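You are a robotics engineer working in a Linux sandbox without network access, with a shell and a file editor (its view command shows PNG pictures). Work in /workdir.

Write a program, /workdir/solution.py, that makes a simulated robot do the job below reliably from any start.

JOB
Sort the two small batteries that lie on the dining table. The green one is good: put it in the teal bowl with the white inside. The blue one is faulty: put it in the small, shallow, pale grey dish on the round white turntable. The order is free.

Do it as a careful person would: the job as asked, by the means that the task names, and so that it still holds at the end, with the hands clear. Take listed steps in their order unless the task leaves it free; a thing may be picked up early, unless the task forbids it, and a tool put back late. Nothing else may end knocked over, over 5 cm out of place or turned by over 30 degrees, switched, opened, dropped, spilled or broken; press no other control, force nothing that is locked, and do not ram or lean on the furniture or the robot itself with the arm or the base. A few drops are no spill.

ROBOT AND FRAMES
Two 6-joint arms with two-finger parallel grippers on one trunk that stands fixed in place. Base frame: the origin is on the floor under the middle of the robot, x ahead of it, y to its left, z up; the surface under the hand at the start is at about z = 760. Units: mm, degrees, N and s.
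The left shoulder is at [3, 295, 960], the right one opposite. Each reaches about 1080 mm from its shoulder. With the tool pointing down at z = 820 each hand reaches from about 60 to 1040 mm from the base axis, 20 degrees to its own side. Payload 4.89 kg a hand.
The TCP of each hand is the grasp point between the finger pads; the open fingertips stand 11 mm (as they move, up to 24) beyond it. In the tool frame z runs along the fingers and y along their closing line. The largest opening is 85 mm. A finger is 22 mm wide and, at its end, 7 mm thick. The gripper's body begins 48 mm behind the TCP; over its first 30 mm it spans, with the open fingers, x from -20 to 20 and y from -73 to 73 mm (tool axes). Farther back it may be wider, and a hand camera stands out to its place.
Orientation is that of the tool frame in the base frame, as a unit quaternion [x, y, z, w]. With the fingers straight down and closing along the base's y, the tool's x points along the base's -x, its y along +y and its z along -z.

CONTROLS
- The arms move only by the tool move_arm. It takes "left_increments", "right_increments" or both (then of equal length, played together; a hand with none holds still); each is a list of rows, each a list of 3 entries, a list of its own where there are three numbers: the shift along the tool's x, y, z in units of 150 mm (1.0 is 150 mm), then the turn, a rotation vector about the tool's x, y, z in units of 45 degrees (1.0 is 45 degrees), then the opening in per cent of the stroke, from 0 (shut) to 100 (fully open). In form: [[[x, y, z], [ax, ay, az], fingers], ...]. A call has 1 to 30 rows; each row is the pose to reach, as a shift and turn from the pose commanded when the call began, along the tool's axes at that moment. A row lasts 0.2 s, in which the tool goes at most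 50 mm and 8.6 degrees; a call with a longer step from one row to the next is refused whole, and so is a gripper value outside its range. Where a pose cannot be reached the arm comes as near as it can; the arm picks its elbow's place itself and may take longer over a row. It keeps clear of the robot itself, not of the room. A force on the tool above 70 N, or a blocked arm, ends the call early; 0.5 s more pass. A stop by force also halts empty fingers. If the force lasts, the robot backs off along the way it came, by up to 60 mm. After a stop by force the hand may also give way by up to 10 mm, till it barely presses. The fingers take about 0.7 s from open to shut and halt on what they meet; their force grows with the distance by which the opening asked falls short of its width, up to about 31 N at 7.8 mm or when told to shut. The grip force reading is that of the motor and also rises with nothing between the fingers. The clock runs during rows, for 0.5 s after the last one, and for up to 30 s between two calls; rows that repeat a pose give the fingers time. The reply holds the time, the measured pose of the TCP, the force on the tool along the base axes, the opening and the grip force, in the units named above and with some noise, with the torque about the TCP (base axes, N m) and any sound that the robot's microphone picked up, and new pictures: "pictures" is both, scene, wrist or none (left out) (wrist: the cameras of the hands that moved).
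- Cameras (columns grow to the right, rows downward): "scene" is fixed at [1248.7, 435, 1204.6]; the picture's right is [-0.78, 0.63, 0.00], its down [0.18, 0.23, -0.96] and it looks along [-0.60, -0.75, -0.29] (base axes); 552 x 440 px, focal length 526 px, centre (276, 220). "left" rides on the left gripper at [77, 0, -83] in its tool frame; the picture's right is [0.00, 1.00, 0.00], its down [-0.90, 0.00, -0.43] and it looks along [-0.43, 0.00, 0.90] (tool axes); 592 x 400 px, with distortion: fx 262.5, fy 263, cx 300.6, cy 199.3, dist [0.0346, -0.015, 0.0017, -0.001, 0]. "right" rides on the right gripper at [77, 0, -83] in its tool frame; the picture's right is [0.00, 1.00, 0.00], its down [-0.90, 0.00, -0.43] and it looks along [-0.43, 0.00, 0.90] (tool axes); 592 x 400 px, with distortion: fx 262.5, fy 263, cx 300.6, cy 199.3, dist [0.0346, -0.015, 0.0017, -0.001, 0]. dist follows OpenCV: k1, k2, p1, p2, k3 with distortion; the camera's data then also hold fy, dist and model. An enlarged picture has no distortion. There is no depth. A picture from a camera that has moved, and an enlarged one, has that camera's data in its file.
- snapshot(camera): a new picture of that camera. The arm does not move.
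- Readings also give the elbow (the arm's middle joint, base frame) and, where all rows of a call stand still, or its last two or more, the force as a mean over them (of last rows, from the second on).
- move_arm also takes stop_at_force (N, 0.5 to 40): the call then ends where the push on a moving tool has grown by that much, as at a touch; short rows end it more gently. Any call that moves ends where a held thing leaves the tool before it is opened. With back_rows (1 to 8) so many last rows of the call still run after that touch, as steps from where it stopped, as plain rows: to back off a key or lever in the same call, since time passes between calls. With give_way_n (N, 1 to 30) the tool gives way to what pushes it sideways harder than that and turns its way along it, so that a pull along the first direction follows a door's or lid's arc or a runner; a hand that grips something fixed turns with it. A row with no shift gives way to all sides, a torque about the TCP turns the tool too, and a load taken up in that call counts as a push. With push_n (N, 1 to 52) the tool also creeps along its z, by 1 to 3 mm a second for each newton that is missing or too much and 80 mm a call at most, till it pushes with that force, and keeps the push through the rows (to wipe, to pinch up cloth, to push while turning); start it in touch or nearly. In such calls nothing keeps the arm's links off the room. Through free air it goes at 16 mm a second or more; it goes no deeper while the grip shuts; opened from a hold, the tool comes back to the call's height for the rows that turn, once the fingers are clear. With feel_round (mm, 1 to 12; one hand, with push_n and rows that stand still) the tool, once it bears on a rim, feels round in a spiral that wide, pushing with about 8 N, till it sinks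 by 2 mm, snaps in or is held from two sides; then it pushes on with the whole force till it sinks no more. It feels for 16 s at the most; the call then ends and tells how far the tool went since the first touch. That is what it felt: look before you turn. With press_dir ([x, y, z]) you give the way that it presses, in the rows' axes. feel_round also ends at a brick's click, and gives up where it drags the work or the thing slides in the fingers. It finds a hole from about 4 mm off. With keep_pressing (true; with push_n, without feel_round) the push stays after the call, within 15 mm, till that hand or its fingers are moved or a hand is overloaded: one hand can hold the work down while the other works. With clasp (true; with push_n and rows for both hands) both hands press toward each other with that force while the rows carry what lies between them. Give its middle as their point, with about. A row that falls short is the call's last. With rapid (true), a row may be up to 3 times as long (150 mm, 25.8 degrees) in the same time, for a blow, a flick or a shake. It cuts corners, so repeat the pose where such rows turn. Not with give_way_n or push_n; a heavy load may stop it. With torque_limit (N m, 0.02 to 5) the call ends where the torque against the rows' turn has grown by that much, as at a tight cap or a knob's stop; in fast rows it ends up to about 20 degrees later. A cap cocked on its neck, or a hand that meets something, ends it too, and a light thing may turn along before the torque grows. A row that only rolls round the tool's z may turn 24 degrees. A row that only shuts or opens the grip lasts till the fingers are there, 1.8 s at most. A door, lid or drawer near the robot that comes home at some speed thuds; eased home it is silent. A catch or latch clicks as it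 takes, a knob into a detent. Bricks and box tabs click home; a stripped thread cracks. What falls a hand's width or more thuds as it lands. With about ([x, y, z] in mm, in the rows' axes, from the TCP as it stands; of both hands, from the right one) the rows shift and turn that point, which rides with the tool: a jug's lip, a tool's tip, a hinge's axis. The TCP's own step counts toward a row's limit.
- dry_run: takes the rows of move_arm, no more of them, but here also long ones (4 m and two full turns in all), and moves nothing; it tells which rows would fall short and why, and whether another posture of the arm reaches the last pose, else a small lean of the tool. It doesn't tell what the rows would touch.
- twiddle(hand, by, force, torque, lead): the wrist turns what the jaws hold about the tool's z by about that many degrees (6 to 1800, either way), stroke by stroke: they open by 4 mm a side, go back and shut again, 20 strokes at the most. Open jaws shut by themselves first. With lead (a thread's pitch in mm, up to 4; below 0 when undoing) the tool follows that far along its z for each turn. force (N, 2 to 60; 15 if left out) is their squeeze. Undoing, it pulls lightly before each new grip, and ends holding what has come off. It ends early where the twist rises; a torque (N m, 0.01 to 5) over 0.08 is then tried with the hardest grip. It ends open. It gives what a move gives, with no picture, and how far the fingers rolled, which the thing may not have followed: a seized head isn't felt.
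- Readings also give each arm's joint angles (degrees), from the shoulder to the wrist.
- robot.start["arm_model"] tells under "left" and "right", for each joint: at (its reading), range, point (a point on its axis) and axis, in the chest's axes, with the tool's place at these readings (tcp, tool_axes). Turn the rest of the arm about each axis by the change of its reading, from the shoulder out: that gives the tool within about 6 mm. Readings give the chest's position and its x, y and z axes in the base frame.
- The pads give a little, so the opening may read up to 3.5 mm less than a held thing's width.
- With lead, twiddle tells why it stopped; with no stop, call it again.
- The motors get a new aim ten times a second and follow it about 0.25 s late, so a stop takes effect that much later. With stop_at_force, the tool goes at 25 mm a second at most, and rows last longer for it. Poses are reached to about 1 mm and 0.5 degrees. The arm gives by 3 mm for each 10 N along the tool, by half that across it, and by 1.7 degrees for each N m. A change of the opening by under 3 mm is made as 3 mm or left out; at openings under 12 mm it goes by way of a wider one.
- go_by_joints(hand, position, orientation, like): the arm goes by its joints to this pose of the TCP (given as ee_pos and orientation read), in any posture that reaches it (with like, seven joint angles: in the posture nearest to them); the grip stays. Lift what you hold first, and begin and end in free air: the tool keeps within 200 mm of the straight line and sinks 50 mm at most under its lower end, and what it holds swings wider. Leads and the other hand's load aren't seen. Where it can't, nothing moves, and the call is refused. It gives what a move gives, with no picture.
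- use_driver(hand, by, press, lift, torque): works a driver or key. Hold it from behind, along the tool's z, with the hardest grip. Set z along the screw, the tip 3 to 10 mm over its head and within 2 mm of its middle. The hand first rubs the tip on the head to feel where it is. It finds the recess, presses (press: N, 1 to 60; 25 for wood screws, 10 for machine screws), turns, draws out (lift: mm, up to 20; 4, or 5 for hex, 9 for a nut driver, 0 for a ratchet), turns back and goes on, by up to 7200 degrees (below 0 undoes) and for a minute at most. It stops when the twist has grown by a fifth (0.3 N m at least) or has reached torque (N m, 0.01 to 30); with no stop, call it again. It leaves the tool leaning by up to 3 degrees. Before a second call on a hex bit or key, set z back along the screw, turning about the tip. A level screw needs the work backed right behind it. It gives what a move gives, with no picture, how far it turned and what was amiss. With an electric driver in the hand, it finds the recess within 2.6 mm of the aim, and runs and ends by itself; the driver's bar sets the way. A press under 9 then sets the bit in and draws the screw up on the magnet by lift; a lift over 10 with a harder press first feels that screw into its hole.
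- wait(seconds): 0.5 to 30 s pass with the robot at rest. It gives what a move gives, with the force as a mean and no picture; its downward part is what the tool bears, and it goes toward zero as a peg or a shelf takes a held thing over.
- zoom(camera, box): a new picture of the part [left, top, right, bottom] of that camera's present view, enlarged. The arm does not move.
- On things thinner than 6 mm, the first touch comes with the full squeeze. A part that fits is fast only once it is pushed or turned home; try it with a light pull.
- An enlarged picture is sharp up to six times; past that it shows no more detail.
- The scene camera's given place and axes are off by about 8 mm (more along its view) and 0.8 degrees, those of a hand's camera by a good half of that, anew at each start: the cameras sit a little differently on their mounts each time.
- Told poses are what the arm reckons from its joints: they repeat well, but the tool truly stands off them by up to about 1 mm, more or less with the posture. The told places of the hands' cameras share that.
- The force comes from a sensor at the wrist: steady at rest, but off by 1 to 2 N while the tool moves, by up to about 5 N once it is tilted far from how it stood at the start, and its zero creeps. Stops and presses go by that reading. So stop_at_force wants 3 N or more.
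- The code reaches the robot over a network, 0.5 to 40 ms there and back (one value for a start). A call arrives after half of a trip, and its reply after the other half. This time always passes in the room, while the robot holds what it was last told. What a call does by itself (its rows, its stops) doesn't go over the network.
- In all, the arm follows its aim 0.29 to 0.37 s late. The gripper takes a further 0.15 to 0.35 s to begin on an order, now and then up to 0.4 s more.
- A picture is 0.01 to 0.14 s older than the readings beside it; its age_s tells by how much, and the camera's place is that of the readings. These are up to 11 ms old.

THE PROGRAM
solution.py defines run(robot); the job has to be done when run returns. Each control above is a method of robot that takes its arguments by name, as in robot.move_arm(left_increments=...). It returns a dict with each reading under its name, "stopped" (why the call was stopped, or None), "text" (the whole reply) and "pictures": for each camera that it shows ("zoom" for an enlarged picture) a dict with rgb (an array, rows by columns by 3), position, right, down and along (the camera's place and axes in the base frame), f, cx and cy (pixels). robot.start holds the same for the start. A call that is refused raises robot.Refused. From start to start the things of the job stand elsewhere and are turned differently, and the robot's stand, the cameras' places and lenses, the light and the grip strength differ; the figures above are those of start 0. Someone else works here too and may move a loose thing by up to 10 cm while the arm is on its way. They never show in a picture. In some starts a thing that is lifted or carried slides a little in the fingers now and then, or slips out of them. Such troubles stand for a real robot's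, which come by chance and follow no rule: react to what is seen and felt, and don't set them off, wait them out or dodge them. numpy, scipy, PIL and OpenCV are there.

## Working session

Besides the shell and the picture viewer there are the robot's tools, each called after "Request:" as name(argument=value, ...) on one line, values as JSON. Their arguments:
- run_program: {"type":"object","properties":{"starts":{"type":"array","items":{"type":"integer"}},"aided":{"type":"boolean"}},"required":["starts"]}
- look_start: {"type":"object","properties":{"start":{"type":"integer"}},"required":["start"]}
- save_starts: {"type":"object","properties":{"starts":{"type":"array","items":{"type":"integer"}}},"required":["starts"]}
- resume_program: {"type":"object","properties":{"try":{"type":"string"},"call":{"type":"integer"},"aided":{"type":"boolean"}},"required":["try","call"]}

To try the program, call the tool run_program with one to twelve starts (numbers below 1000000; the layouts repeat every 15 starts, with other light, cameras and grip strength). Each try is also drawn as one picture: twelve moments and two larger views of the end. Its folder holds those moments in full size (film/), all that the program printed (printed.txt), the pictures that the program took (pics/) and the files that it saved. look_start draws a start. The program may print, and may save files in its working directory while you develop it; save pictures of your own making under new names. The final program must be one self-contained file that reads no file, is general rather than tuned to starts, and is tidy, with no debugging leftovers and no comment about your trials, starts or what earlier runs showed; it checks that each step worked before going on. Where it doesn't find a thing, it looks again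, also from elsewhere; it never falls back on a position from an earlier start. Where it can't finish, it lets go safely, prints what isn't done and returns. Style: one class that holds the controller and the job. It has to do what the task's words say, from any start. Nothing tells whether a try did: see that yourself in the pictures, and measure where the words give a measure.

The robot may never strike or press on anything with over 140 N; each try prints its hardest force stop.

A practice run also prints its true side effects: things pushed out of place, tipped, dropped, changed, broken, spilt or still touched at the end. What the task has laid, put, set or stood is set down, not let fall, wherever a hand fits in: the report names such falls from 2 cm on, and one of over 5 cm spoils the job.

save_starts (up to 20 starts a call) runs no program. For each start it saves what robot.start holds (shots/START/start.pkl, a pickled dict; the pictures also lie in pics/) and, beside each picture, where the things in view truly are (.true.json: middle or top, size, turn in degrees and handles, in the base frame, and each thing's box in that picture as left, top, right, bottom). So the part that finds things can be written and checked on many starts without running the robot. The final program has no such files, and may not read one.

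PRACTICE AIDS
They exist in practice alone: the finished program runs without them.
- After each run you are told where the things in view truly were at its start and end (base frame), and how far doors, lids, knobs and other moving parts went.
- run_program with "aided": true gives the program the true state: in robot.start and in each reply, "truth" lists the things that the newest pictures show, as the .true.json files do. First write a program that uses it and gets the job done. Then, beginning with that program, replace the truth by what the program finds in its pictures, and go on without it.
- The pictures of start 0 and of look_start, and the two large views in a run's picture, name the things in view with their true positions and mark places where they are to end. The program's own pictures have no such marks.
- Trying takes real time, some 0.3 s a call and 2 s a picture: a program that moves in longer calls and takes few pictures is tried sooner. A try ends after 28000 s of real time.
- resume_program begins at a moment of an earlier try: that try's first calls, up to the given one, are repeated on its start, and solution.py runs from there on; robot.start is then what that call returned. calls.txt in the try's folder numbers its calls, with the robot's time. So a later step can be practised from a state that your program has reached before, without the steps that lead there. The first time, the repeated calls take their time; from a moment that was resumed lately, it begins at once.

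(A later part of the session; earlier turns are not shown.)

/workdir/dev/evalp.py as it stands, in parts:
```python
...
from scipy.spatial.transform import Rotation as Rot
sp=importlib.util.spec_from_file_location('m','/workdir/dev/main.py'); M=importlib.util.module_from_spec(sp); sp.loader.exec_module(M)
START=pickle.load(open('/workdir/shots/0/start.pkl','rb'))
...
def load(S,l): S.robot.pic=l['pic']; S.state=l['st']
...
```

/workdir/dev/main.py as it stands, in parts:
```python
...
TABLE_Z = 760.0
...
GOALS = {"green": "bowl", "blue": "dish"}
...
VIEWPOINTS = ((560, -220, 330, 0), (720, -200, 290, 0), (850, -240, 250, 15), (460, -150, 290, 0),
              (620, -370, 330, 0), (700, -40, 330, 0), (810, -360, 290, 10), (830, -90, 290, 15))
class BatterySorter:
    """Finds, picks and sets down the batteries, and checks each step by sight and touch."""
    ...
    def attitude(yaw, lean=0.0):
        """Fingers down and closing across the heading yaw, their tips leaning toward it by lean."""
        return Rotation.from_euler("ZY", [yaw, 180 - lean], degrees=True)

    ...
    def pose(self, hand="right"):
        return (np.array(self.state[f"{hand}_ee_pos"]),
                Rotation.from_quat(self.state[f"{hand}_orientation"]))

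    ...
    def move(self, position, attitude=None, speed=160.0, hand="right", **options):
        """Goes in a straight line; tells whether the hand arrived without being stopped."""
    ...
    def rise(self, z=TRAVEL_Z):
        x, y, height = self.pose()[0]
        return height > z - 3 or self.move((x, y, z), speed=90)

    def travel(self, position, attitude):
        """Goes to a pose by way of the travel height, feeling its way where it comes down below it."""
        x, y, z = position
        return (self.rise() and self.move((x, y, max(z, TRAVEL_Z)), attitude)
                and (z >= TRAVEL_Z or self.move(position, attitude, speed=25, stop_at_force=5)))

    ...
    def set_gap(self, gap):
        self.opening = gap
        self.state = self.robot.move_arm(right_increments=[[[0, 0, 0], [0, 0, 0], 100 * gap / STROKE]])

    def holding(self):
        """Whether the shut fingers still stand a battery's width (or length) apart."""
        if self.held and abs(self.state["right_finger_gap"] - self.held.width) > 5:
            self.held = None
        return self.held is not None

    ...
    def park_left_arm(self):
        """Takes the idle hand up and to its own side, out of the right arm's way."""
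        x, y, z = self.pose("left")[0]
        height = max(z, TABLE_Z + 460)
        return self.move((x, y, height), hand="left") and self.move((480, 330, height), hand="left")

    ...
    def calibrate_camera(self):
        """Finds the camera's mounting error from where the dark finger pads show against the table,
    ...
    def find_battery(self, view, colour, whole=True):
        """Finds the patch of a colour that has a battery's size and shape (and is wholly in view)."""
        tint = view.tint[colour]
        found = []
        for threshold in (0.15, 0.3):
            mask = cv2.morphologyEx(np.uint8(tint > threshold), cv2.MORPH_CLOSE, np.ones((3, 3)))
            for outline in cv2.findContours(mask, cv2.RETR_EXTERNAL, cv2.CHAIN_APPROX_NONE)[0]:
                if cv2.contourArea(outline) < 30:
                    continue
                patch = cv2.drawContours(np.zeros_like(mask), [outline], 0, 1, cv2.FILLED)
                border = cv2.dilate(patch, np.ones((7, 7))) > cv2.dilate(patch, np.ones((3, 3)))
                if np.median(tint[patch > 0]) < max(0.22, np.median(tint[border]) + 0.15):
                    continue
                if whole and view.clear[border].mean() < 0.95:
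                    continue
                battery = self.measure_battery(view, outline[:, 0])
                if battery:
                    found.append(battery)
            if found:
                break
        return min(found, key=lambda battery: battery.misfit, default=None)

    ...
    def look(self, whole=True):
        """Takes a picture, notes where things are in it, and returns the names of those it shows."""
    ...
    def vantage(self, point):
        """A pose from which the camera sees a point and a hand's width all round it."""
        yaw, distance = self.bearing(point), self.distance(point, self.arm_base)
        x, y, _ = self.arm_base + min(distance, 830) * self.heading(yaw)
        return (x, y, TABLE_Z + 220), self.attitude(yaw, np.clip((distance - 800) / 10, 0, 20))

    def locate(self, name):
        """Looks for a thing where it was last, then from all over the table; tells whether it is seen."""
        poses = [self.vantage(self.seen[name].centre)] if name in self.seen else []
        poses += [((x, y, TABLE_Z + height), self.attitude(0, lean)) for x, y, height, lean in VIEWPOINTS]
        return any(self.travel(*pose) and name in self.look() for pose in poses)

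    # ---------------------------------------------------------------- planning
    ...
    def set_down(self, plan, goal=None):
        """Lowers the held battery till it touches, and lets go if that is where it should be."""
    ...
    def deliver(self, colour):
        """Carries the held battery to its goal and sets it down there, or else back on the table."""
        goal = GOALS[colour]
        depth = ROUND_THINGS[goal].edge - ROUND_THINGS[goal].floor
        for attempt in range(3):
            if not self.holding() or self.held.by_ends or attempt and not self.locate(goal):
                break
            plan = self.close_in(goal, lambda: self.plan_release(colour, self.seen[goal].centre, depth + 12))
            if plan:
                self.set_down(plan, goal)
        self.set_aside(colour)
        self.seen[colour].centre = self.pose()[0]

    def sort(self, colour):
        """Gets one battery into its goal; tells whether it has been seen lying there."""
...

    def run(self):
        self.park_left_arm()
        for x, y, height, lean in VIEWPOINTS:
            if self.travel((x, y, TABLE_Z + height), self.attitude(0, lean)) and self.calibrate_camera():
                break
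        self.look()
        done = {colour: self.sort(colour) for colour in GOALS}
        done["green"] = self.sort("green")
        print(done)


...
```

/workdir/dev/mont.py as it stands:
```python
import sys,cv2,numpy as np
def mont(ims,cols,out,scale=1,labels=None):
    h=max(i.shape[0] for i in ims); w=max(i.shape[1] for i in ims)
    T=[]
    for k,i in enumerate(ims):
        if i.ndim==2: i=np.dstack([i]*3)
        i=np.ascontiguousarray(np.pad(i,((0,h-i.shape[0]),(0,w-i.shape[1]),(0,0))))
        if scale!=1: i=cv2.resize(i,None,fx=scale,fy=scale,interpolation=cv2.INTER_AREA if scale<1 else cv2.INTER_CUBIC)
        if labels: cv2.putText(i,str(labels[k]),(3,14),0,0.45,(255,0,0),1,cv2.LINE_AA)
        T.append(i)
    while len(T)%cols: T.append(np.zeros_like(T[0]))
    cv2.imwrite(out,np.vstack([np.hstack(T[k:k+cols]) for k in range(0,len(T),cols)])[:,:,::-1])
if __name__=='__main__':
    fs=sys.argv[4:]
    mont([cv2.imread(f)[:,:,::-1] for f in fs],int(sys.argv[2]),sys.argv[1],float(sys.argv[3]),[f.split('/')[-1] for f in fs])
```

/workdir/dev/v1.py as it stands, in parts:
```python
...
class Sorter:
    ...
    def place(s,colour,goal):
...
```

View /tmp/m.png

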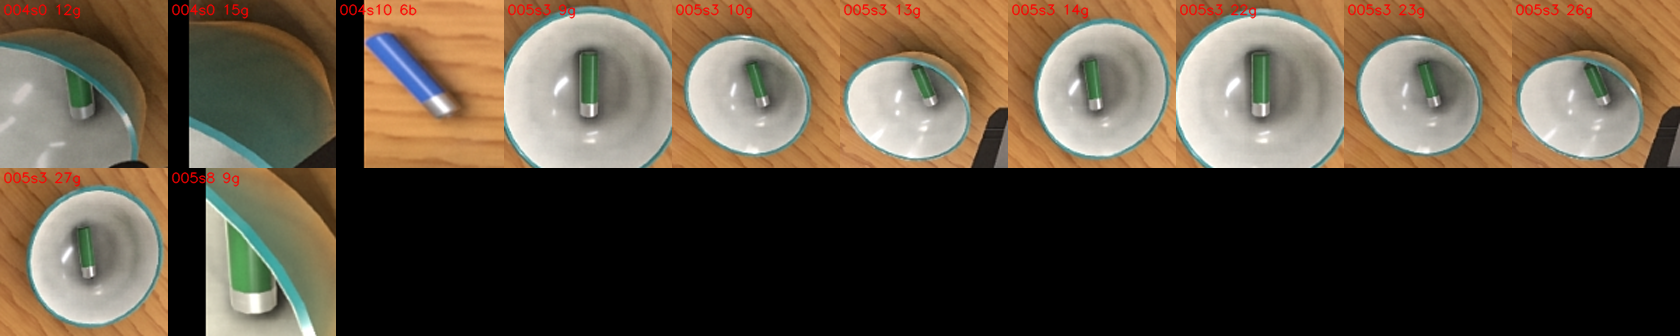

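```bash
cd /workdir && python3 - <<'E'
s=open('dev/main.py').read()
s=s.replace("for threshold in (0.15, 0.3):","for threshold in (0.15, 0.3, 0.08):")
s=s.replace("if np.median(tint[patch > 0]) < max(0.22, np.median(tint[border]) + 0.15):","if np.median(tint[patch > 0]) < max(threshold + 0.06, np.median(tint[border]) + 0.15):")
open('dev/main.py','w').write(s)
E
python3 dev/evalb.py 'runs/00[2345]*/log.pkl' 2>&1 | tail -n 16
```

```text
Traceback (most recent call last):
  File "/workdir/dev/evalb.py", line 19, in <module>
    setr(l['truth']); load(S,l); v=S.picture(); R=S.pose()[1]
                                   ~~~~~~~~~^^
  File "/workdir/dev/main.py", line 181, in picture
    outline = cv2.convexHull(np.int32(self.project(view, corners, distort=False)).T.copy())
                                      ~~~~~~~~~~~~^^^^^^^^^^^^^^^^^^^^^^^^^^^^^^
  File "/workdir/dev/main.py", line 197, in project
    return view.cx + view.f * x, view.cy + view.fy * y
                                           ^^^^^^^
AttributeError: 'types.SimpleNamespace' object has no attribute 'fy'. Did you mean: 'cy'?
```

View /tmp/m.png

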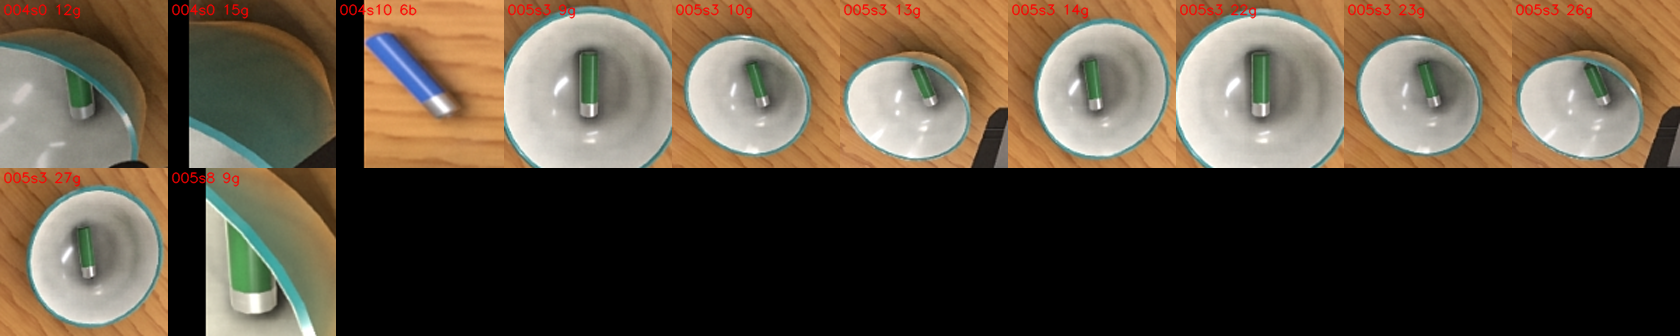

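```bash
cd /workdir && python3 - <<'E'
import pickle
for s in range(20):
    p=pickle.load(open(f'shots/{s}/start.pkl','rb'))['pictures']['right']
    print(s,p['rgb'].shape,p.get('f'),p.get('fy'),p.get('dist'),p.get('model'))
E
python3 dev/evalb.py 'runs/00[45]*/log.pkl' 2>&1 | tail -n 13
```

```text
0 (400, 592, 3) 262.5 263.0 [ 0.0346 -0.015   0.0017 -0.001   0.    ] radial
1 (400, 592, 3) 262.5 263.0 [ 0.0346 -0.015   0.0017 -0.001   0.    ] radial
2 (400, 592, 3) 262.5 263.0 [ 0.0346 -0.015   0.0017 -0.001   0.    ] radial
3 (400, 592, 3) 262.5 263.0 [ 0.0346 -0.015   0.0017 -0.001   0.    ] radial
4 (400, 592, 3) 262.5 263.0 [ 0.0346 -0.015   0.0017 -0.001   0.    ] radial
5 (400, 592, 3) 262.5 263.0 [ 0.0346 -0.015   0.0017 -0.001   0.    ] radial
6 (400, 592, 3) 262.5 263.0 [ 0.0346 -0.015   0.0017 -0.001   0.    ] radial
7 (400, 592, 3) 262.5 263.0 [ 0.0346 -0.015   0.0017 -0.001   0.    ] radial
8 (400, 592, 3) 262.5 263.0 [ 0.0346 -0.015   0.0017 -0.001   0.    ] radial
9 (400, 592, 3) 262.5 263.0 [ 0.0346 -0.015   0.0017 -0.001   0.    ] radial
10 (400, 592, 3) 262.5 263.0 [ 0.0346 -0.015   0.0017 -0.001   0.    ] radial
11 (400, 592, 3) 262.5 263.0 [ 0.0346 -0.015   0.0017 -0.001   0.    ] radial
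12 (400, 592, 3) 262.5 263.0 [ 0.0346 -0.015   0.0017 -0.001   0.    ] radial
13 (400, 592, 3) 262.5 263.0 [ 0.0346 -0.015   0.0017 -0.001   0.    ] radial
14 (400, 592, 3) 262.5 263.0 [ 0.0346 -0.015   0.0017 -0.001   0.    ] radial
15 (400, 592, 3) 262.5 263.0 [ 0.0346 -0.015   0.0017 -0.001   0.    ] radial
16 (400, 592, 3) 262.5 263.0 [ 0.0346 -0.015   0.0017 -0.001   0.    ] radial
17 (400, 592, 3) 262.5 263.0 [ 0.0346 -0.015   0.0017 -0.001   0.    ] radial
18 (400, 592, 3) 262.5 263.0 [ 0.0346 -0.015   0.0017 -0.001   0.    ] radial
19 (400, 592, 3) 262.5 263.0 [ 0.0346 -0.015   0.0017 -0.001   0.    ] radial
('blue', 'dish', 'far') 12 ex -5.3+-5.6 ey 0.9+-2.2 max 11.4 yawmax 3.1 misfit 0.13..0.19
('blue', 'dish', 'near') 16 ex -7.7+-5.9 ey 0.3+-0.7 max 17.6 yawmax 2.4 misfit 0.12..0.26
('blue', 'table', 'far') 83 ex -0.3+-2.2 ey 0.3+-2.1 max 9.8 yawmax 4.7 misfit 0.05..0.22
('blue', 'table', 'low') 20 ex -3.6+-1.4 ey 0.5+-2.3 max 8.6 yawmax 39.6 misfit 0.09..0.21
('blue', 'table', 'near') 30 ex -1.8+-1.9 ey 0.5+-2.4 max 12.5 yawmax 2.8 misfit 0.06..0.17
('green', 'bowl', 'far') 44 ex 4.6+-2.4 ey -0.7+-1.7 max 10.3 yawmax 2.9 misfit 0.09..0.20
('green', 'bowl', 'low') 8 ex 2.5+-1.3 ey 0.6+-0.7 max 4.9 yawmax 1.6 misfit 0.06..0.08
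('green', 'bowl', 'near') 7 ex 4.4+-1.0 ey 0.5+-0.6 max 6.2 yawmax 0.9 misfit 0.06..0.08
('green', 'held', 'low') 16 ex 1.2+-1.8 ey 0.2+-0.6 max 5.8 yawmax 4.3 misfit 0.06..0.21
('green', 'table', 'far') 57 ex -0.0+-2.2 ey -0.2+-2.1 max 8.4 yawmax 1.8 misfit 0.06..0.15
('green', 'table', 'low') 18 ex -1.1+-1.3 ey 0.3+-0.8 max 3.7 yawmax 0.6 misfit 0.04..0.06
('green', 'table', 'near') 19 ex -1.5+-2.1 ey 0.2+-0.8 max 8.8 yawmax 0.9 misfit 0.02..0.05
miss 4 false 0 []
```

View /tmp/m.png

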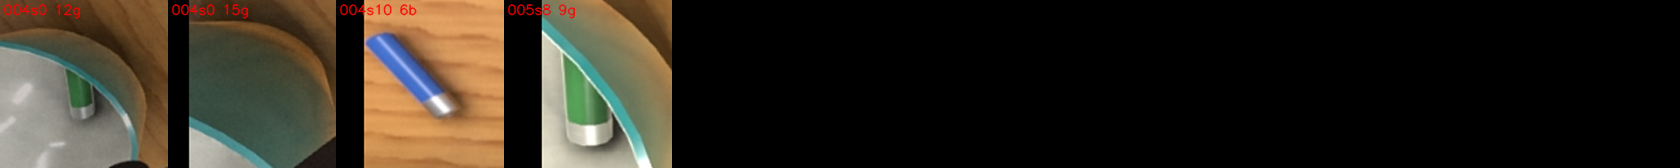

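```bash
cd /workdir && python3 - <<'E'
s=open('dev/main.py').read()
a=s.index("    def run(self):")
s=s[:a]+'''    def prepare(self):
        """Clears the idle arm away, calibrates the camera and takes a first look at the table."""
        if not self.park_left_arm():
            print("The left arm stopped short of its parking place.")
        if not any(self.travel(*pose) and self.calibrate_camera() for pose in self.survey_poses()):
            print("The finger pads could not be made out: the camera is used as it is given.")
        self.look()

    def withdraw(self):
        """Lowers a battery that is still held till it touches, lets go, and lifts the hand clear."""
        if self.holding():
            x, y, _ = self.pose()[0]
            self.move((x, y, TABLE_Z), speed=15, stop_at_force=3)
            self.set_gap(self.held.width + 12)
        self.rise()

    def run(self):
        """Sorts both batteries, then goes over both once more to see that they are where they belong."""
        done = dict.fromkeys(GOALS, False)
        try:
            self.prepare()
            for colour in (*GOALS, *GOALS):
                done[colour] = self.sort(colour)
        except self.robot.Refused as refusal:
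            print(f"The robot refused a call: {refusal}")
        self.withdraw()
        for colour, goal in GOALS.items():
            print(f"Done: the {colour} battery is in the {goal}." if done[colour] else
                  f"Not done: the {colour} battery was not seen in the {goal}.")


def run(robot):
    BatterySorter(robot).run()
'''
s=s.replace('''    def locate(self, name):
        """Looks for a thing where it was last, then from all over the table; tells whether it is seen."""
        poses = [self.vantage(self.seen[name].centre)] if name in self.seen else []
        poses += [((x, y, TABLE_Z + height), self.attitude(0, lean)) for x, y, height, lean in VIEWPOINTS]
        return any(self.travel(*pose) and name in self.look() for pose in poses)
''','''    def survey_poses(self):
        return [((x, y, TABLE_Z + height), self.attitude(0, lean)) for x, y, height, lean in VIEWPOINTS]

    def locate(self, name):
        """Looks for a thing where it was last, then from all over the table; tells whether it is seen."""
        poses = [self.vantage(self.seen[name].centre)] if name in self.seen else []
        return any(self.travel(*pose) and name in self.look() for pose in poses + self.survey_poses())
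''')
s=s.replace("            if plan:\n                self.set_down(plan, goal)","            if plan and self.holding():\n                self.set_down(plan, goal)")
s=s.replace("        self.seen[colour].centre = self.pose()[0]\n","        self.seen[colour].centre = self.pose()[0]       # the search for it begins under the hand\n")
s=s.replace('''"""Whether the shut fingers still stand a battery's width (or length) apart."""''','''"""Whether the shut fingers still stand a battery's width (or length) apart; forgets the grasp if not."""''')
open('dev/main.py','w').write(s)
E
cat dev/main.py dev/hook.py > solution.py; sed 's/the force on the tool changed by as much.*/TOUCH/' runs/005_start17/trace.txt | cut -c1-230 | tail -n 22
```

```text
45 65.0 pick.touch_down [632.1, -195.0, 783.3] gap 38.3 F [-0.3, 0.7, 1.3] stopped in row 6 (right hand): TOUCH
46 66.0 pick [632.3, -195.0, 785.3] gap 38.3 F [0.4, 0.8, 0.1]   
    look 12 blue[633, -195, 767]/-26/table || TRUE re[598, -319, 771]/11/0 bo[601, -318, 791]/-45/0 re[628, -194, 767]/154/0 tr[998, -256, 810]/-115/0
48 67.8 pick.set_gap [632.3, -195.0, 785.2] gap 13.9 F [0.3, 1.1, 0.0]   
49 69.5 pick [632.4, -195.3, 843.0] gap 13.9 F [0.4, 0.3, -1.0]   
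    plan ([991.0, -259.0, 827.0], [-170.0, 12.0, -180.0], 25.6, 8.5)
57 71.3 deliver.close_in.travel.rise [632.8, -195.1, 899.4] gap 13.9 F [0.1, 0.3, -0.4]   
58 74.8 deliver.close_in.travel [991.4, -259.8, 901.7] gap 13.9 F [0.6, 1.0, 0.1]   
59 77.1 deliver.close_in.travel [990.6, -258.5, 865.8] gap 13.9 F [1.1, 0.1, 0.1]   
    look 13 dish[996, -257, 805] || TRUE re[598, -319, 771]/11/0 bo[601, -318, 791]/-45/0 re[991, -259, 847]/-170/12 tr[998, -256, 810]/-115/0
61 78.5 deliver.close_in [992.5, -257.3, 867.3] gap 13.9 F [0.2, 0.0, 0.5]   
62 80.9 deliver.set_down.touch_down [992.4, -257.6, 834.9] gap 13.9 F [0.2, 0.7, 0.6]   
63 82.4 deliver.set_down.touch_down [991.9, -257.7, 831.9] gap 13.9 F [0.4, 1.1, 0.7] stopped in row 5 (right hand): TOUCH
    look 14 dish[996, -257, 805] || TRUE re[598, -319, 771]/11/0 bo[601, -318, 791]/-45/0 re[992, -258, 813]/-170/12 tr[997, -255, 810]/-115/0
65 83.9 deliver.set_down.set_gap [991.9, -257.6, 831.8] gap 25.2 F [0.5, 0.8, 0.8]   
66 85.3 deliver.set_down [992.0, -257.6, 866.9] gap 25.2 F [0.4, 1.0, 0.1]   
67 86.5 locate.travel.rise [992.4, -257.5, 900.3] gap 25.2 F [0.9, 0.9, 0.1]   
68 88.3 locate.travel [877.8, -276.6, 979.2] gap 25.2 F [0.8, 0.4, 0.5]   
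    look 15 blue[1007, -255, 805]/12/dish dish[989, -258, 805] || TRUE re[598, -319, 771]/11/0 bo[601, -318, 791]/-45/0 re[997, -257, 805]/-168/0 tr[997, -255, 810]/-115/0
70 91.3 locate.travel [596.7, -324.1, 979.9] gap 25.2 F [0.5, 0.4, 0.0]   
    look 16 bowl[602, -318, 771] green[595, -320, 771]/11/bowl || TRUE re[598, -319, 771]/11/0 bo[601, -318, 791]/-45/0 re[997, -257, 805]/-168/0 tr[997, -255, 810]/-115/0
cal [ 5.  5. -7.] [1.0230525 1.041527  0.9354204]
```

Request:
run_program(starts=[100,101,102,103,104,105,106,107,108,109,110,111], aided=true)

```text
start 100: the program ran to its end; ended at 95 s after 83 calls; force stops 0; side effects: none; picture: runs/006_start100/film.png
truly, at the start (base frame, mm): rechargeable battery middle [777.0, -70.0, 767.0], turned -45.0 degrees; bowl middle [637.0, -283.0, 791.0], turned -45.0 degrees; rechargeable battery middle [572.0, -170.0, 767.0], turned -19.0 degrees; trinket dish middle [1033.0, -221.0, 810.0], turned -115.0 degrees; glass teapot lid middle [1011.0, -445.0, 862.0], turned -45.0 degrees; glass teapot middle [1010.0, -457.0, 807.0], turned 85.0 degrees
truly, at the end (base frame, mm): rechargeable battery middle [634.0, -282.0, 771.0], turned 13.0 degrees; bowl middle [637.0, -283.0, 791.0], turned -45.0 degrees; rechargeable battery middle [1034.0, -221.0, 805.0], turned 14.0 degrees; trinket dish middle [1033.0, -221.0, 810.0], turned -115.0 degrees; pepper shaker middle [1005.0, -110.0, 821.0], turned 45.0 degrees; glass teapot lid middle [1011.0, -445.0, 862.0], turned -45.0 degrees; glass teapot middle [1010.0, -457.0, 807.0], turned 85.0 degrees; jar candle middle [1164.0, -248.0, 844.0], turned -115.0 degrees; lazy susan turntable middle [1135.0, -180.0, 786.0], turned to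 -70.0 degrees (shut 0.0, open 360.0); wooden word block middle [1141.0, -84.0, 816.0], turned 179.0 degrees; toothpick tin middle [1232.0, -197.0, 839.0], turned -115.0 degrees
truly, parts that move: lazy susan turntable turns from 0 (shut) to 360 (open) degrees: -70 at the start, -70.1 to -70 on the way, -70 at the end
Done: the green battery is in the bowl.
Done: the blue battery is in the dish.

start 101: the program ran to its end; ended at 119 s after 84 calls; force stops 0; side effects: none; picture: runs/006_start101/film.png
truly, at the start (base frame, mm): rechargeable battery middle [742.0, -106.0, 767.0], turned -45.0 degrees; bowl middle [601.0, -318.0, 791.0], turned -45.0 degrees; rechargeable battery middle [515.0, -92.0, 767.0], turned 85.0 degrees; trinket dish middle [998.0, -256.0, 810.0], turned -115.0 degrees
truly, at the end (base frame, mm): rechargeable battery middle [599.0, -317.0, 771.0], turned 11.0 degrees; bowl middle [601.0, -318.0, 791.0], turned -45.0 degrees; rechargeable battery middle [999.0, -258.0, 805.0], turned 8.0 degrees; trinket dish middle [998.0, -256.0, 810.0], turned -115.0 degrees; pepper shaker middle [969.0, -146.0, 821.0], turned 45.0 degrees; glass teapot lid middle [976.0, -481.0, 862.0], turned -45.0 degrees; jar candle middle [1128.0, -284.0, 844.0], turned -115.0 degrees; glass teapot middle [975.0, -493.0, 807.0], turned 85.0 degrees; lazy susan turntable middle [1100.0, -216.0, 786.0], turned to -70.0 degrees (shut 0.0, open 360.0); wooden word block middle [1106.0, -119.0, 816.0], turned 179.0 degrees; toothpick tin middle [1196.0, -233.0, 839.0], turned -115.0 degrees; salt shaker middle [1246.0, -165.0, 829.0], turned 85.0 degrees
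truly, parts that move: lazy susan turntable turns from 0 (shut) to 360 (open) degrees: -70 at the start, -70.1 to -70 on the way, -70 at the end
Done: the green battery is in the bowl.
Done: the blue battery is in the dish.

start 102: the program ran to its end; ended at 103 s after 88 calls; force stops 0; side effects: none; picture: runs/006_start102/film.png
truly, at the start (base frame, mm): rechargeable battery middle [777.0, -70.0, 767.0], turned -45.0 degrees; bowl middle [637.0, -283.0, 791.0], turned -45.0 degrees; rechargeable battery middle [573.0, -197.0, 767.0], turned 134.0 degrees; trinket dish middle [1033.0, -221.0, 810.0], turned -115.0 degrees
truly, at the end (base frame, mm): rechargeable battery middle [634.0, -283.0, 771.0], turned 13.0 degrees; bowl middle [637.0, -283.0, 791.0], turned -45.0 degrees; rechargeable battery middle [1034.0, -221.0, 805.0], turned -166.0 degrees; trinket dish middle [1033.0, -221.0, 810.0], turned -115.0 degrees; pepper shaker middle [1005.0, -110.0, 821.0], turned 45.0 degrees; glass teapot lid middle [1011.0, -445.0, 862.0], turned -45.0 degrees; glass teapot middle [1010.0, -457.0, 807.0], turned 85.0 degrees; jar candle middle [1164.0, -248.0, 844.0], turned -115.0 degrees; lazy susan turntable middle [1135.0, -180.0, 786.0], turned to -70.0 degrees (shut 0.0, open 360.0); wooden word block middle [1141.0, -84.0, 816.0], turned 179.0 degrees; toothpick tin middle [1232.0, -197.0, 839.0], turned -115.0 degrees
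truly, parts that move: lazy susan turntable turns from 0 (shut) to 360 (open) degrees: -70 at the start, -70 to -70 on the way, -70 at the end
Done: the green battery is in the bowl.
Done: the blue battery is in the dish.

start 103: the program ran to its end; ended at 117 s after 84 calls; force stops 0; side effects: none; picture: runs/006_start103/film.png
truly, at the start (base frame, mm): rechargeable battery middle [742.0, -105.0, 767.0], turned -45.0 degrees; bowl middle [601.0, -318.0, 791.0], turned -45.0 degrees; rechargeable battery middle [526.0, -199.0, 767.0], turned 153.0 degrees; trinket dish middle [998.0, -256.0, 810.0], turned -115.0 degrees
truly, at the end (base frame, mm): rechargeable battery middle [600.0, -317.0, 771.0], turned 11.0 degrees; bowl middle [601.0, -318.0, 791.0], turned -45.0 degrees; rechargeable battery middle [995.0, -256.0, 805.0], turned -171.0 degrees; trinket dish middle [996.0, -256.0, 810.0], turned -116.0 degrees; pepper shaker middle [969.0, -145.0, 821.0], turned 45.0 degrees; glass teapot lid middle [976.0, -480.0, 862.0], turned -45.0 degrees; jar candle middle [1128.0, -284.0, 844.0], turned -115.0 degrees; glass teapot middle [975.0, -493.0, 807.0], turned 85.0 degrees; lazy susan turntable middle [1100.0, -216.0, 786.0], turned to -70.2 degrees (shut 0.0, open 360.0); wooden word block middle [1106.0, -119.0, 816.0], turned 179.0 degrees; toothpick tin middle [1196.0, -233.0, 839.0], turned -115.0 degrees; salt shaker middle [1246.0, -164.0, 829.0], turned 85.0 degrees
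truly, parts that move: lazy susan turntable turns from 0 (shut) to 360 (open) degrees: -70 at the start, -70.2 to -70 on the way, -70.2 at the end
Done: the green battery is in the bowl.
Done: the blue battery is in the dish.

start 104: the program ran to its end; ended at 95 s after 69 calls; force stops 0; side effects: none; picture: runs/006_start104/film.png
truly, at the start (base frame, mm): rechargeable battery middle [742.0, -106.0, 767.0], turned -45.0 degrees; bowl middle [601.0, -318.0, 791.0], turned -45.0 degrees; rechargeable battery middle [541.0, -182.0, 767.0], turned -65.0 degrees; trinket dish middle [998.0, -256.0, 810.0], turned -115.0 degrees; glass teapot lid middle [976.0, -481.0, 862.0], turned -45.0 degrees
truly, at the end (base frame, mm): rechargeable battery middle [599.0, -318.0, 771.0], turned 10.0 degrees; bowl middle [601.0, -318.0, 791.0], turned -45.0 degrees; rechargeable battery middle [997.0, -251.0, 805.0], turned -169.0 degrees; trinket dish middle [997.0, -256.0, 810.0], turned -115.0 degrees; pepper shaker middle [969.0, -146.0, 821.0], turned 45.0 degrees; glass teapot lid middle [976.0, -481.0, 862.0], turned -45.0 degrees; jar candle middle [1128.0, -284.0, 844.0], turned -115.0 degrees; glass teapot middle [975.0, -493.0, 807.0], turned 85.0 degrees; lazy susan turntable middle [1100.0, -216.0, 786.0], turned to -70.1 degrees (shut 0.0, open 360.0); wooden word block middle [1106.0, -119.0, 816.0], turned 179.0 degrees; toothpick tin middle [1196.0, -233.0, 839.0], turned -115.0 degrees; salt shaker middle [1246.0, -165.0, 829.0], turned 85.0 degrees
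truly, parts that move: lazy susan turntable turns from 0 (shut) to 360 (open) degrees: -70 at the start, -70.1 to -70 on the way, -70.1 at the end
Done: the green battery is in the bowl.
Done: the blue battery is in the dish.

start 105: the program ran to its end; ended at 94 s after 69 calls; force stops 0; side effects: none; picture: runs/006_start105/film.png
truly, at the start (base frame, mm): rechargeable battery middle [742.0, -105.0, 767.0], turned -45.0 degrees; bowl middle [601.0, -318.0, 791.0], turned -45.0 degrees; rechargeable battery middle [471.0, -180.0, 767.0], turned -160.0 degrees; trinket dish middle [998.0, -256.0, 810.0], turned -115.0 degrees
truly, at the end (base frame, mm): rechargeable battery middle [599.0, -321.0, 771.0], turned 11.0 degrees; bowl middle [601.0, -318.0, 791.0], turned -45.0 degrees; rechargeable battery middle [998.0, -256.0, 805.0], turned -171.0 degrees; trinket dish middle [998.0, -256.0, 810.0], turned -115.0 degrees; pepper shaker middle [969.0, -145.0, 821.0], turned 45.0 degrees; glass teapot lid middle [976.0, -480.0, 862.0], turned -45.0 degrees; jar candle middle [1128.0, -284.0, 844.0], turned -115.0 degrees; glass teapot middle [975.0, -493.0, 807.0], turned 85.0 degrees; lazy susan turntable middle [1100.0, -216.0, 786.0], turned to -70.1 degrees (shut 0.0, open 360.0); wooden word block middle [1106.0, -119.0, 816.0], turned 179.0 degrees; toothpick tin middle [1196.0, -233.0, 839.0], turned -115.0 degrees; salt shaker middle [1246.0, -164.0, 829.0], turned 85.0 degrees
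truly, parts that move: lazy susan turntable turns from 0 (shut) to 360 (open) degrees: -70 at the start, -70.1 to -70 on the way, -70.1 at the end
Done: the green battery is in the bowl.
Done: the blue battery is in the dish.

start 106: the program ran to its end; ended at 103 s after 73 calls; force stops 0; side effects: none; picture: runs/006_start106/film.png
truly, at the start (base frame, mm): rechargeable battery middle [742.0, -176.0, 767.0], turned -45.0 degrees; bowl middle [601.0, -389.0, 791.0], turned -45.0 degrees; rechargeable battery middle [531.0, -267.0, 767.0], turned 136.0 degrees; trinket dish middle [998.0, -327.0, 810.0], turned -115.0 degrees
truly, at the end (base frame, mm): rechargeable battery middle [599.0, -390.0, 771.0], turned 3.0 degrees; bowl middle [601.0, -389.0, 791.0], turned -45.0 degrees; rechargeable battery middle [998.0, -322.0, 805.0], turned -172.0 degrees; trinket dish middle [998.0, -327.0, 810.0], turned -115.0 degrees; pepper shaker middle [969.0, -216.0, 821.0], turned 45.0 degrees; glass teapot lid middle [976.0, -551.0, 862.0], turned -45.0 degrees; jar candle middle [1128.0, -355.0, 844.0], turned -115.0 degrees; lazy susan turntable middle [1100.0, -286.0, 786.0], turned to -70.1 degrees (shut 0.0, open 360.0); glass teapot middle [975.0, -563.0, 807.0], turned 85.0 degrees; wooden word block middle [1106.0, -190.0, 816.0], turned 179.0 degrees; toothpick tin middle [1196.0, -303.0, 839.0], turned -115.0 degrees; salt shaker middle [1246.0, -235.0, 829.0], turned 85.0 degrees
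truly, parts that move: lazy susan turntable turns from 0 (shut) to 360 (open) degrees: -70 at the start, -70.1 to -70 on the way, -70.1 at the end
Done: the green battery is in the bowl.
Done: the blue battery is in the dish.

start 107: the program ran to its end; ended at 92 s after 69 calls; force stops 0; side effects: none; picture: runs/006_start107/film.png
truly, at the start (base frame, mm): rechargeable battery middle [742.0, -106.0, 767.0], turned -45.0 degrees; bowl middle [601.0, -318.0, 791.0], turned -45.0 degrees; rechargeable battery middle [628.0, -194.0, 767.0], turned 154.0 degrees; trinket dish middle [998.0, -256.0, 810.0], turned -115.0 degrees
truly, at the end (base frame, mm): rechargeable battery middle [599.0, -319.0, 771.0], turned 10.0 degrees; bowl middle [601.0, -318.0, 791.0], turned -45.0 degrees; rechargeable battery middle [998.0, -259.0, 805.0], turned -170.0 degrees; trinket dish middle [998.0, -256.0, 810.0], turned -115.0 degrees; pepper shaker middle [969.0, -146.0, 821.0], turned 45.0 degrees; glass teapot lid middle [976.0, -481.0, 862.0], turned -45.0 degrees; jar candle middle [1128.0, -284.0, 844.0], turned -115.0 degrees; glass teapot middle [975.0, -493.0, 807.0], turned 85.0 degrees; lazy susan turntable middle [1100.0, -216.0, 786.0], turned to -70.1 degrees (shut 0.0, open 360.0); wooden word block middle [1106.0, -119.0, 816.0], turned 179.0 degrees; toothpick tin middle [1196.0, -233.0, 839.0], turned -115.0 degrees; salt shaker middle [1246.0, -165.0, 829.0], turned 85.0 degrees
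truly, parts that move: lazy susan turntable turns from 0 (shut) to 360 (open) degrees: -70 at the start, -70.1 to -70 on the way, -70.1 at the end
Done: the green battery is in the bowl.
Done: the blue battery is in the dish.

start 108: the program ran to its end; ended at 93 s after 69 calls; force stops 0; side effects: none; picture: runs/006_start108/film.png
truly, at the start (base frame, mm): rechargeable battery middle [742.0, -105.0, 767.0], turned -45.0 degrees; bowl middle [601.0, -318.0, 791.0], turned -45.0 degrees; rechargeable battery middle [575.0, -137.0, 767.0], turned -64.0 degrees; trinket dish middle [998.0, -256.0, 810.0], turned -115.0 degrees
truly, at the end (base frame, mm): rechargeable battery middle [599.0, -318.0, 771.0], turned 11.0 degrees; bowl middle [601.0, -318.0, 791.0], turned -45.0 degrees; rechargeable battery middle [998.0, -258.0, 805.0], turned -171.0 degrees; trinket dish middle [997.0, -256.0, 810.0], turned -115.0 degrees; pepper shaker middle [969.0, -145.0, 821.0], turned 45.0 degrees; glass teapot lid middle [976.0, -480.0, 862.0], turned -45.0 degrees; jar candle middle [1128.0, -284.0, 844.0], turned -115.0 degrees; glass teapot middle [975.0, -493.0, 807.0], turned 85.0 degrees; lazy susan turntable middle [1100.0, -216.0, 786.0], turned to -70.1 degrees (shut 0.0, open 360.0); wooden word block middle [1106.0, -119.0, 816.0], turned 179.0 degrees; toothpick tin middle [1196.0, -233.0, 839.0], turned -115.0 degrees; salt shaker middle [1246.0, -164.0, 829.0], turned 85.0 degrees
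truly, parts that move: lazy susan turntable turns from 0 (shut) to 360 (open) degrees: -70 at the start, -70.1 to -70 on the way, -70.1 at the end
Done: the green battery is in the bowl.
Done: the blue battery is in the dish.

start 109: the program ran to its end; ended at 94 s after 79 calls; force stops 0; side effects: none; picture: runs/006_start109/film.png
truly, at the start (base frame, mm): rechargeable battery middle [777.0, -70.0, 767.0], turned -45.0 degrees; bowl middle [637.0, -283.0, 791.0], turned -45.0 degrees; rechargeable battery middle [662.0, -116.0, 767.0], turned -140.0 degrees; trinket dish middle [1033.0, -221.0, 810.0], turned -115.0 degrees
truly, at the end (base frame, mm): rechargeable battery middle [633.0, -281.0, 771.0], turned 13.0 degrees; bowl middle [637.0, -283.0, 791.0], turned -45.0 degrees; rechargeable battery middle [1032.0, -222.0, 805.0], turned -169.0 degrees; trinket dish middle [1033.0, -221.0, 810.0], turned -115.0 degrees; pepper shaker middle [1005.0, -110.0, 821.0], turned 45.0 degrees; glass teapot lid middle [1011.0, -445.0, 862.0], turned -45.0 degrees; glass teapot middle [1010.0, -457.0, 807.0], turned 85.0 degrees; jar candle middle [1164.0, -248.0, 844.0], turned -115.0 degrees; lazy susan turntable middle [1135.0, -180.0, 786.0], turned to -70.1 degrees (shut 0.0, open 360.0); wooden word block middle [1141.0, -84.0, 816.0], turned 179.0 degrees; toothpick tin middle [1232.0, -197.0, 839.0], turned -115.0 degrees
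truly, parts that move: lazy susan turntable turns from 0 (shut) to 360 (open) degrees: -70 at the start, -70.1 to -70 on the way, -70.1 at the end
Done: the green battery is in the bowl.
Done: the blue battery is in the dish.

start 110: the program ran to its end; ended at 142 s after 105 calls; force stops 0; side effects: none; picture: runs/006_start110/film.png
truly, at the start (base frame, mm): rechargeable battery middle [742.0, -105.0, 767.0], turned -45.0 degrees; bowl middle [601.0, -318.0, 791.0], turned -45.0 degrees; rechargeable battery middle [475.0, -197.0, 767.0], turned -17.0 degrees; trinket dish middle [998.0, -256.0, 810.0], turned -115.0 degrees; glass teapot lid middle [976.0, -480.0, 862.0], turned -45.0 degrees
truly, at the end (base frame, mm): rechargeable battery middle [598.0, -317.0, 771.0], turned 11.0 degrees; bowl middle [601.0, -318.0, 791.0], turned -45.0 degrees; rechargeable battery middle [999.0, -262.0, 805.0], turned 10.0 degrees; trinket dish middle [998.0, -256.0, 810.0], turned -115.0 degrees; pepper shaker middle [969.0, -145.0, 821.0], turned 45.0 degrees; glass teapot lid middle [976.0, -480.0, 862.0], turned -45.0 degrees; jar candle middle [1128.0, -284.0, 844.0], turned -115.0 degrees; glass teapot middle [975.0, -493.0, 807.0], turned 85.0 degrees; lazy susan turntable middle [1100.0, -216.0, 786.0], turned to -70.0 degrees (shut 0.0, open 360.0); wooden word block middle [1106.0, -119.0, 816.0], turned 179.0 degrees; toothpick tin middle [1196.0, -233.0, 839.0], turned -115.0 degrees; salt shaker middle [1246.0, -164.0, 829.0], turned 85.0 degrees
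truly, parts that move: lazy susan turntable turns from 0 (shut) to 360 (open) degrees: -70 at the start, -70 to -70 on the way, -70 at the end
Done: the green battery is in the bowl.
Done: the blue battery is in the dish.

start 111: the program ran to its end; ended at 99 s after 79 calls; force stops 0; side effects: none; picture: runs/006_start111/film.png
truly, at the start (base frame, mm): rechargeable battery middle [777.0, -70.0, 767.0], turned -45.0 degrees; bowl middle [637.0, -283.0, 791.0], turned -45.0 degrees; rechargeable battery middle [521.0, -62.0, 767.0], turned 117.0 degrees; trinket dish middle [1033.0, -221.0, 810.0], turned -115.0 degrees; glass teapot lid middle [1011.0, -445.0, 862.0], turned -45.0 degrees
truly, at the end (base frame, mm): rechargeable battery middle [633.0, -284.0, 771.0], turned 13.0 degrees; bowl middle [637.0, -283.0, 791.0], turned -45.0 degrees; rechargeable battery middle [1032.0, -222.0, 805.0], turned 11.0 degrees; trinket dish middle [1033.0, -221.0, 810.0], turned -115.0 degrees; pepper shaker middle [1005.0, -110.0, 821.0], turned 45.0 degrees; glass teapot lid middle [1011.0, -445.0, 862.0], turned -45.0 degrees; glass teapot middle [1010.0, -457.0, 807.0], turned 85.0 degrees; jar candle middle [1164.0, -248.0, 844.0], turned -115.0 degrees; lazy susan turntable middle [1135.0, -180.0, 786.0], turned to -70.0 degrees (shut 0.0, open 360.0); wooden word block middle [1141.0, -83.0, 816.0], turned 179.0 degrees; toothpick tin middle [1232.0, -197.0, 839.0], turned -115.0 degrees
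truly, parts that move: lazy susan turntable turns from 0 (shut) to 360 (open) degrees: -70 at the start, -70 to -70 on the way, -70 at the end
Done: the green battery is in the bowl.
Done: the blue battery is in the dish.
```

```bash
cd /workdir && cat > dev/summ.py <<'E'
import sys,re,glob
for d in sorted(sum([glob.glob(a) for a in sys.argv[1:]],[])):
    T=open(d+'/trace.txt').read().split('\n'); out=[]; last=''
    for l in T:
        if l.startswith('    look'):
            m=l.split('||')[0].split()[2:]
            names=''.join(w[:2].upper() if w[:2] in('gr','bl') else w[0] for w in m if re.match('[a-z]',w))
            out.append('%s:%s'%(last,names or '-'))
        elif l.startswith('    plan'):
            m=re.search(r'\], \[(.*?)\], (.*?), (.*?)\)',l)
            out.append('P(%d,%s,%s)'%(float(m[1].split(',')[1]),m[2],m[3]) if m else 'P(None)')
        elif l and l[0].isdigit():
            w=l.split(); last={'locate':'L','pick':'p','deliver':'d','prepare':'i'}.get(w[2].split('.')[0],w[2]) if len(w)>2 else 'w'
            if 'left the tool' in l: out.append('**SLIP %s %s**'%(w[2],''.join(w[3:6])))
            elif 'stopped' in l and 'touch_down' not in l: out.append('**STOP %s**'%l[:150])
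            if 'heard' in l: out.append(l[l.index('heard'):])
    print(d[5:],' '.join(out),'\n')
E
python3 dev/summ.py 'runs/006*'; python3 dev/evalb.py 'runs/006*/log.pkl'
```

```text
006_start100 i:BLt L:BL L:bdGR L:dGR P(0,38,100.0) p:GR p:GR P(0,25.6,4.7) d:BLb d:BLb L:BLbGR L:BLbGR P(0,38,17.2) p:BL p:BL P(20,25.6,9.0) d:d d:d L:BLd L:bGR L:BLd 

006_start101 i:BLbGRt L:dGR P(0,38,100.0) p:GR p:- L:dGR P(0,28,57.5) p:GR p:GR P(0,25.6,4.8) d:b d:b L:BLbGR L:BLbGR P(0,38,100.0) p:BL p:BL P(12,25.6,8.5) d:d d:d L:BLd L:bGR L:BLd 

006_start102 i:BLGRt L:BLGR L:bGR L:dGR P(0,38,100.0) p:GR p:GR P(0,25.6,4.8) d:BLb d:BLb L:BLbGR L:BLGR P(0,38,23.2) p:BL P(0,38,17.6) p:BL p:BL P(20,25.6,9.0) d:d d:d L:BLd L:bGR L:BL 

006_start103 i:BLbGRt L:dGR P(0,38,100.0) p:GR p:GR P(0,25.6,4.8) **SLIP deliver.close_in.travel.rise [742.8,-104.6,899.4]** L:dGR P(0,38,100.0) p:GR p:GR P(0,25.6,4.8) d:BLb d:b L:BLbGR L:BLbGR P(0,38,39.9) p:BL p:BL P(12,25.6,8.5) d:d d:d L:BLd L:bGR L:BLd 

006_start104 i:BLbGRt L:dGR P(0,38,100.0) p:GR p:GR P(0,25.6,4.8) d:BLb d:b L:BLbGR L:BLbGR P(0,38,39.9) p:BL p:BL P(12,25.6,8.5) d:d d:d L:BLd L:bGR L:BLd 

006_start105 i:BLbGRt L:dGR P(0,38,100.0) p:GR p:GR P(0,25.6,4.8) d:b d:b L:BLbGR L:BLbGR P(0,38,59.7) p:BL p:BL P(12,25.6,8.5) d:d d:d L:BLd L:bGR L:BLd 

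006_start106 i:BLbGRt L:GR P(0,38,100.0) p:GR p:GR P(0,25.6,4.8) d:BLb d:b L:BLbGR L:BLbGR L:b L:d L:BLbGR P(0,38,42.8) p:BL p:BL P(8,25.6,8.3) d:d d:d L:BLd L:bGR L:BLd 

006_start107 i:BLbGRt L:dGR P(0,38,86.0) p:BLGR p:BLGR P(0,25.6,4.9) d:BLb d:b L:BLbGR L:BLbGR P(0,38,5.9) p:BLbGR p:BL P(12,25.6,8.5) d:d d:d L:BLd L:bGR L:BLd 

006_start108 i:BLbGRt L:dGR P(0,38,100.0) p:BLGR p:GR P(0,25.6,4.9) d:b d:b L:BLbGR L:BLbGR P(0,38,43.7) p:BL p:BL P(12,25.6,8.5) d:d d:d L:BLd L:bGR L:BLd 

006_start109 i:BLbGRt L:dGR P(0,38,56.5) p:BLGR p:GR P(0,25.6,4.7) d:BLb d:b L:BLbGR L:BLbGR P(0,38,42.9) p:BL p:BL P(20,25.6,9.0) d:d d:d L:BLd L:bGR L:BLd 

006_start110 i:BLbGRt L:dGR P(0,38,100.0) p:GR p:GR P(0,25.6,4.8) d:b d:b L:BLbGR L:BLbGR P(0,38,59.0) p:BL p:BL P(12,25.6,8.5) **SLIP deliver.close_in.travel.rise [477.2,-197.2,896.7]** L:BLbGR P(0,38,58.0) p:BL p:BL **SLIP pick [474.7,-204.6,842.9]** L:BLbGR P(0,38,60.9) p:BL p:BL P(12,25.6,8.5) d:d d:d L:BLd L:bGR L:BLd 

006_start111 i:BLbGRt L:dGR P(0,38,100.0) p:GR p:GR P(0,25.6,4.8) d:b d:b L:BLbGR L:BLbGR P(0,38,100.0) p:BL p:BL P(20,25.6,9.0) d:d d:d L:BLd L:bGR L:BLd 

006_start100 [-1.  1. -8.] [1.06 1.04 0.9 ] | 006_start101 [-5.  1.  8.] [1.02 1.02 0.96] | 006_start102 [-3.  0.  4.] [1.13 1.06 0.81] | 006_start103 [ 3.  1. -5.] [1.04 0.98 0.97] | 006_start104 [-3. -1.  3.] [1.05 1.   0.96] | 006_start105 [ 0. -8. -6.] [1.01 1.01 0.98] | 006_start106 [-4.  2. -2.] [1.04 1.03 0.92] | 006_start107 [ 4. -7. -4.] [1.09 1.   0.91] | 006_start108 [ 4. -2. -6.] [1.06 1.   0.94] | 006_start109 [ 2. -2.  3.] [1.15 1.03 0.83] | 006_start110 [-5. -5.  0.] [1.12 1.02 0.86] | 006_start111 [-1. -1. -1.] [1.05 1.03 0.92] | 
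('blue', 'dish', 'far') 24 ex -6.4+-6.8 ey 0.4+-1.0 max 17.3 yawmax 2.2 misfit 0.14..0.24
('blue', 'table', 'far') 59 ex -0.6+-1.7 ey 0.9+-2.3 max 10.4 yawmax 4.5 misfit 0.04..0.21
('blue', 'table', 'low') 18 ex -4.2+-2.6 ey -0.2+-2.0 max 9.8 yawmax 31.5 misfit 0.10..0.24
('blue', 'table', 'near') 19 ex -2.3+-1.5 ey -0.2+-1.4 max 5.4 yawmax 5.3 misfit 0.07..0.23
('green', 'bowl', 'far') 40 ex 3.8+-2.5 ey 0.2+-1.6 max 9.5 yawmax 2.8 misfit 0.08..0.14
('green', 'held', 'low') 12 ex 0.9+-1.2 ey 0.5+-0.7 max 3.4 yawmax 3.6 misfit 0.09..0.20
('green', 'table', 'far') 39 ex -2.0+-2.3 ey -0.1+-2.0 max 8.9 yawmax 1.9 misfit 0.08..0.15
('green', 'table', 'low') 13 ex -1.1+-1.5 ey 0.1+-0.7 max 2.9 yawmax 1.3 misfit 0.03..0.04
('green', 'table', 'near') 14 ex -1.5+-1.4 ey 0.1+-0.7 max 3.4 yawmax 0.7 misfit 0.02..0.03
miss 1 false 0 []
```

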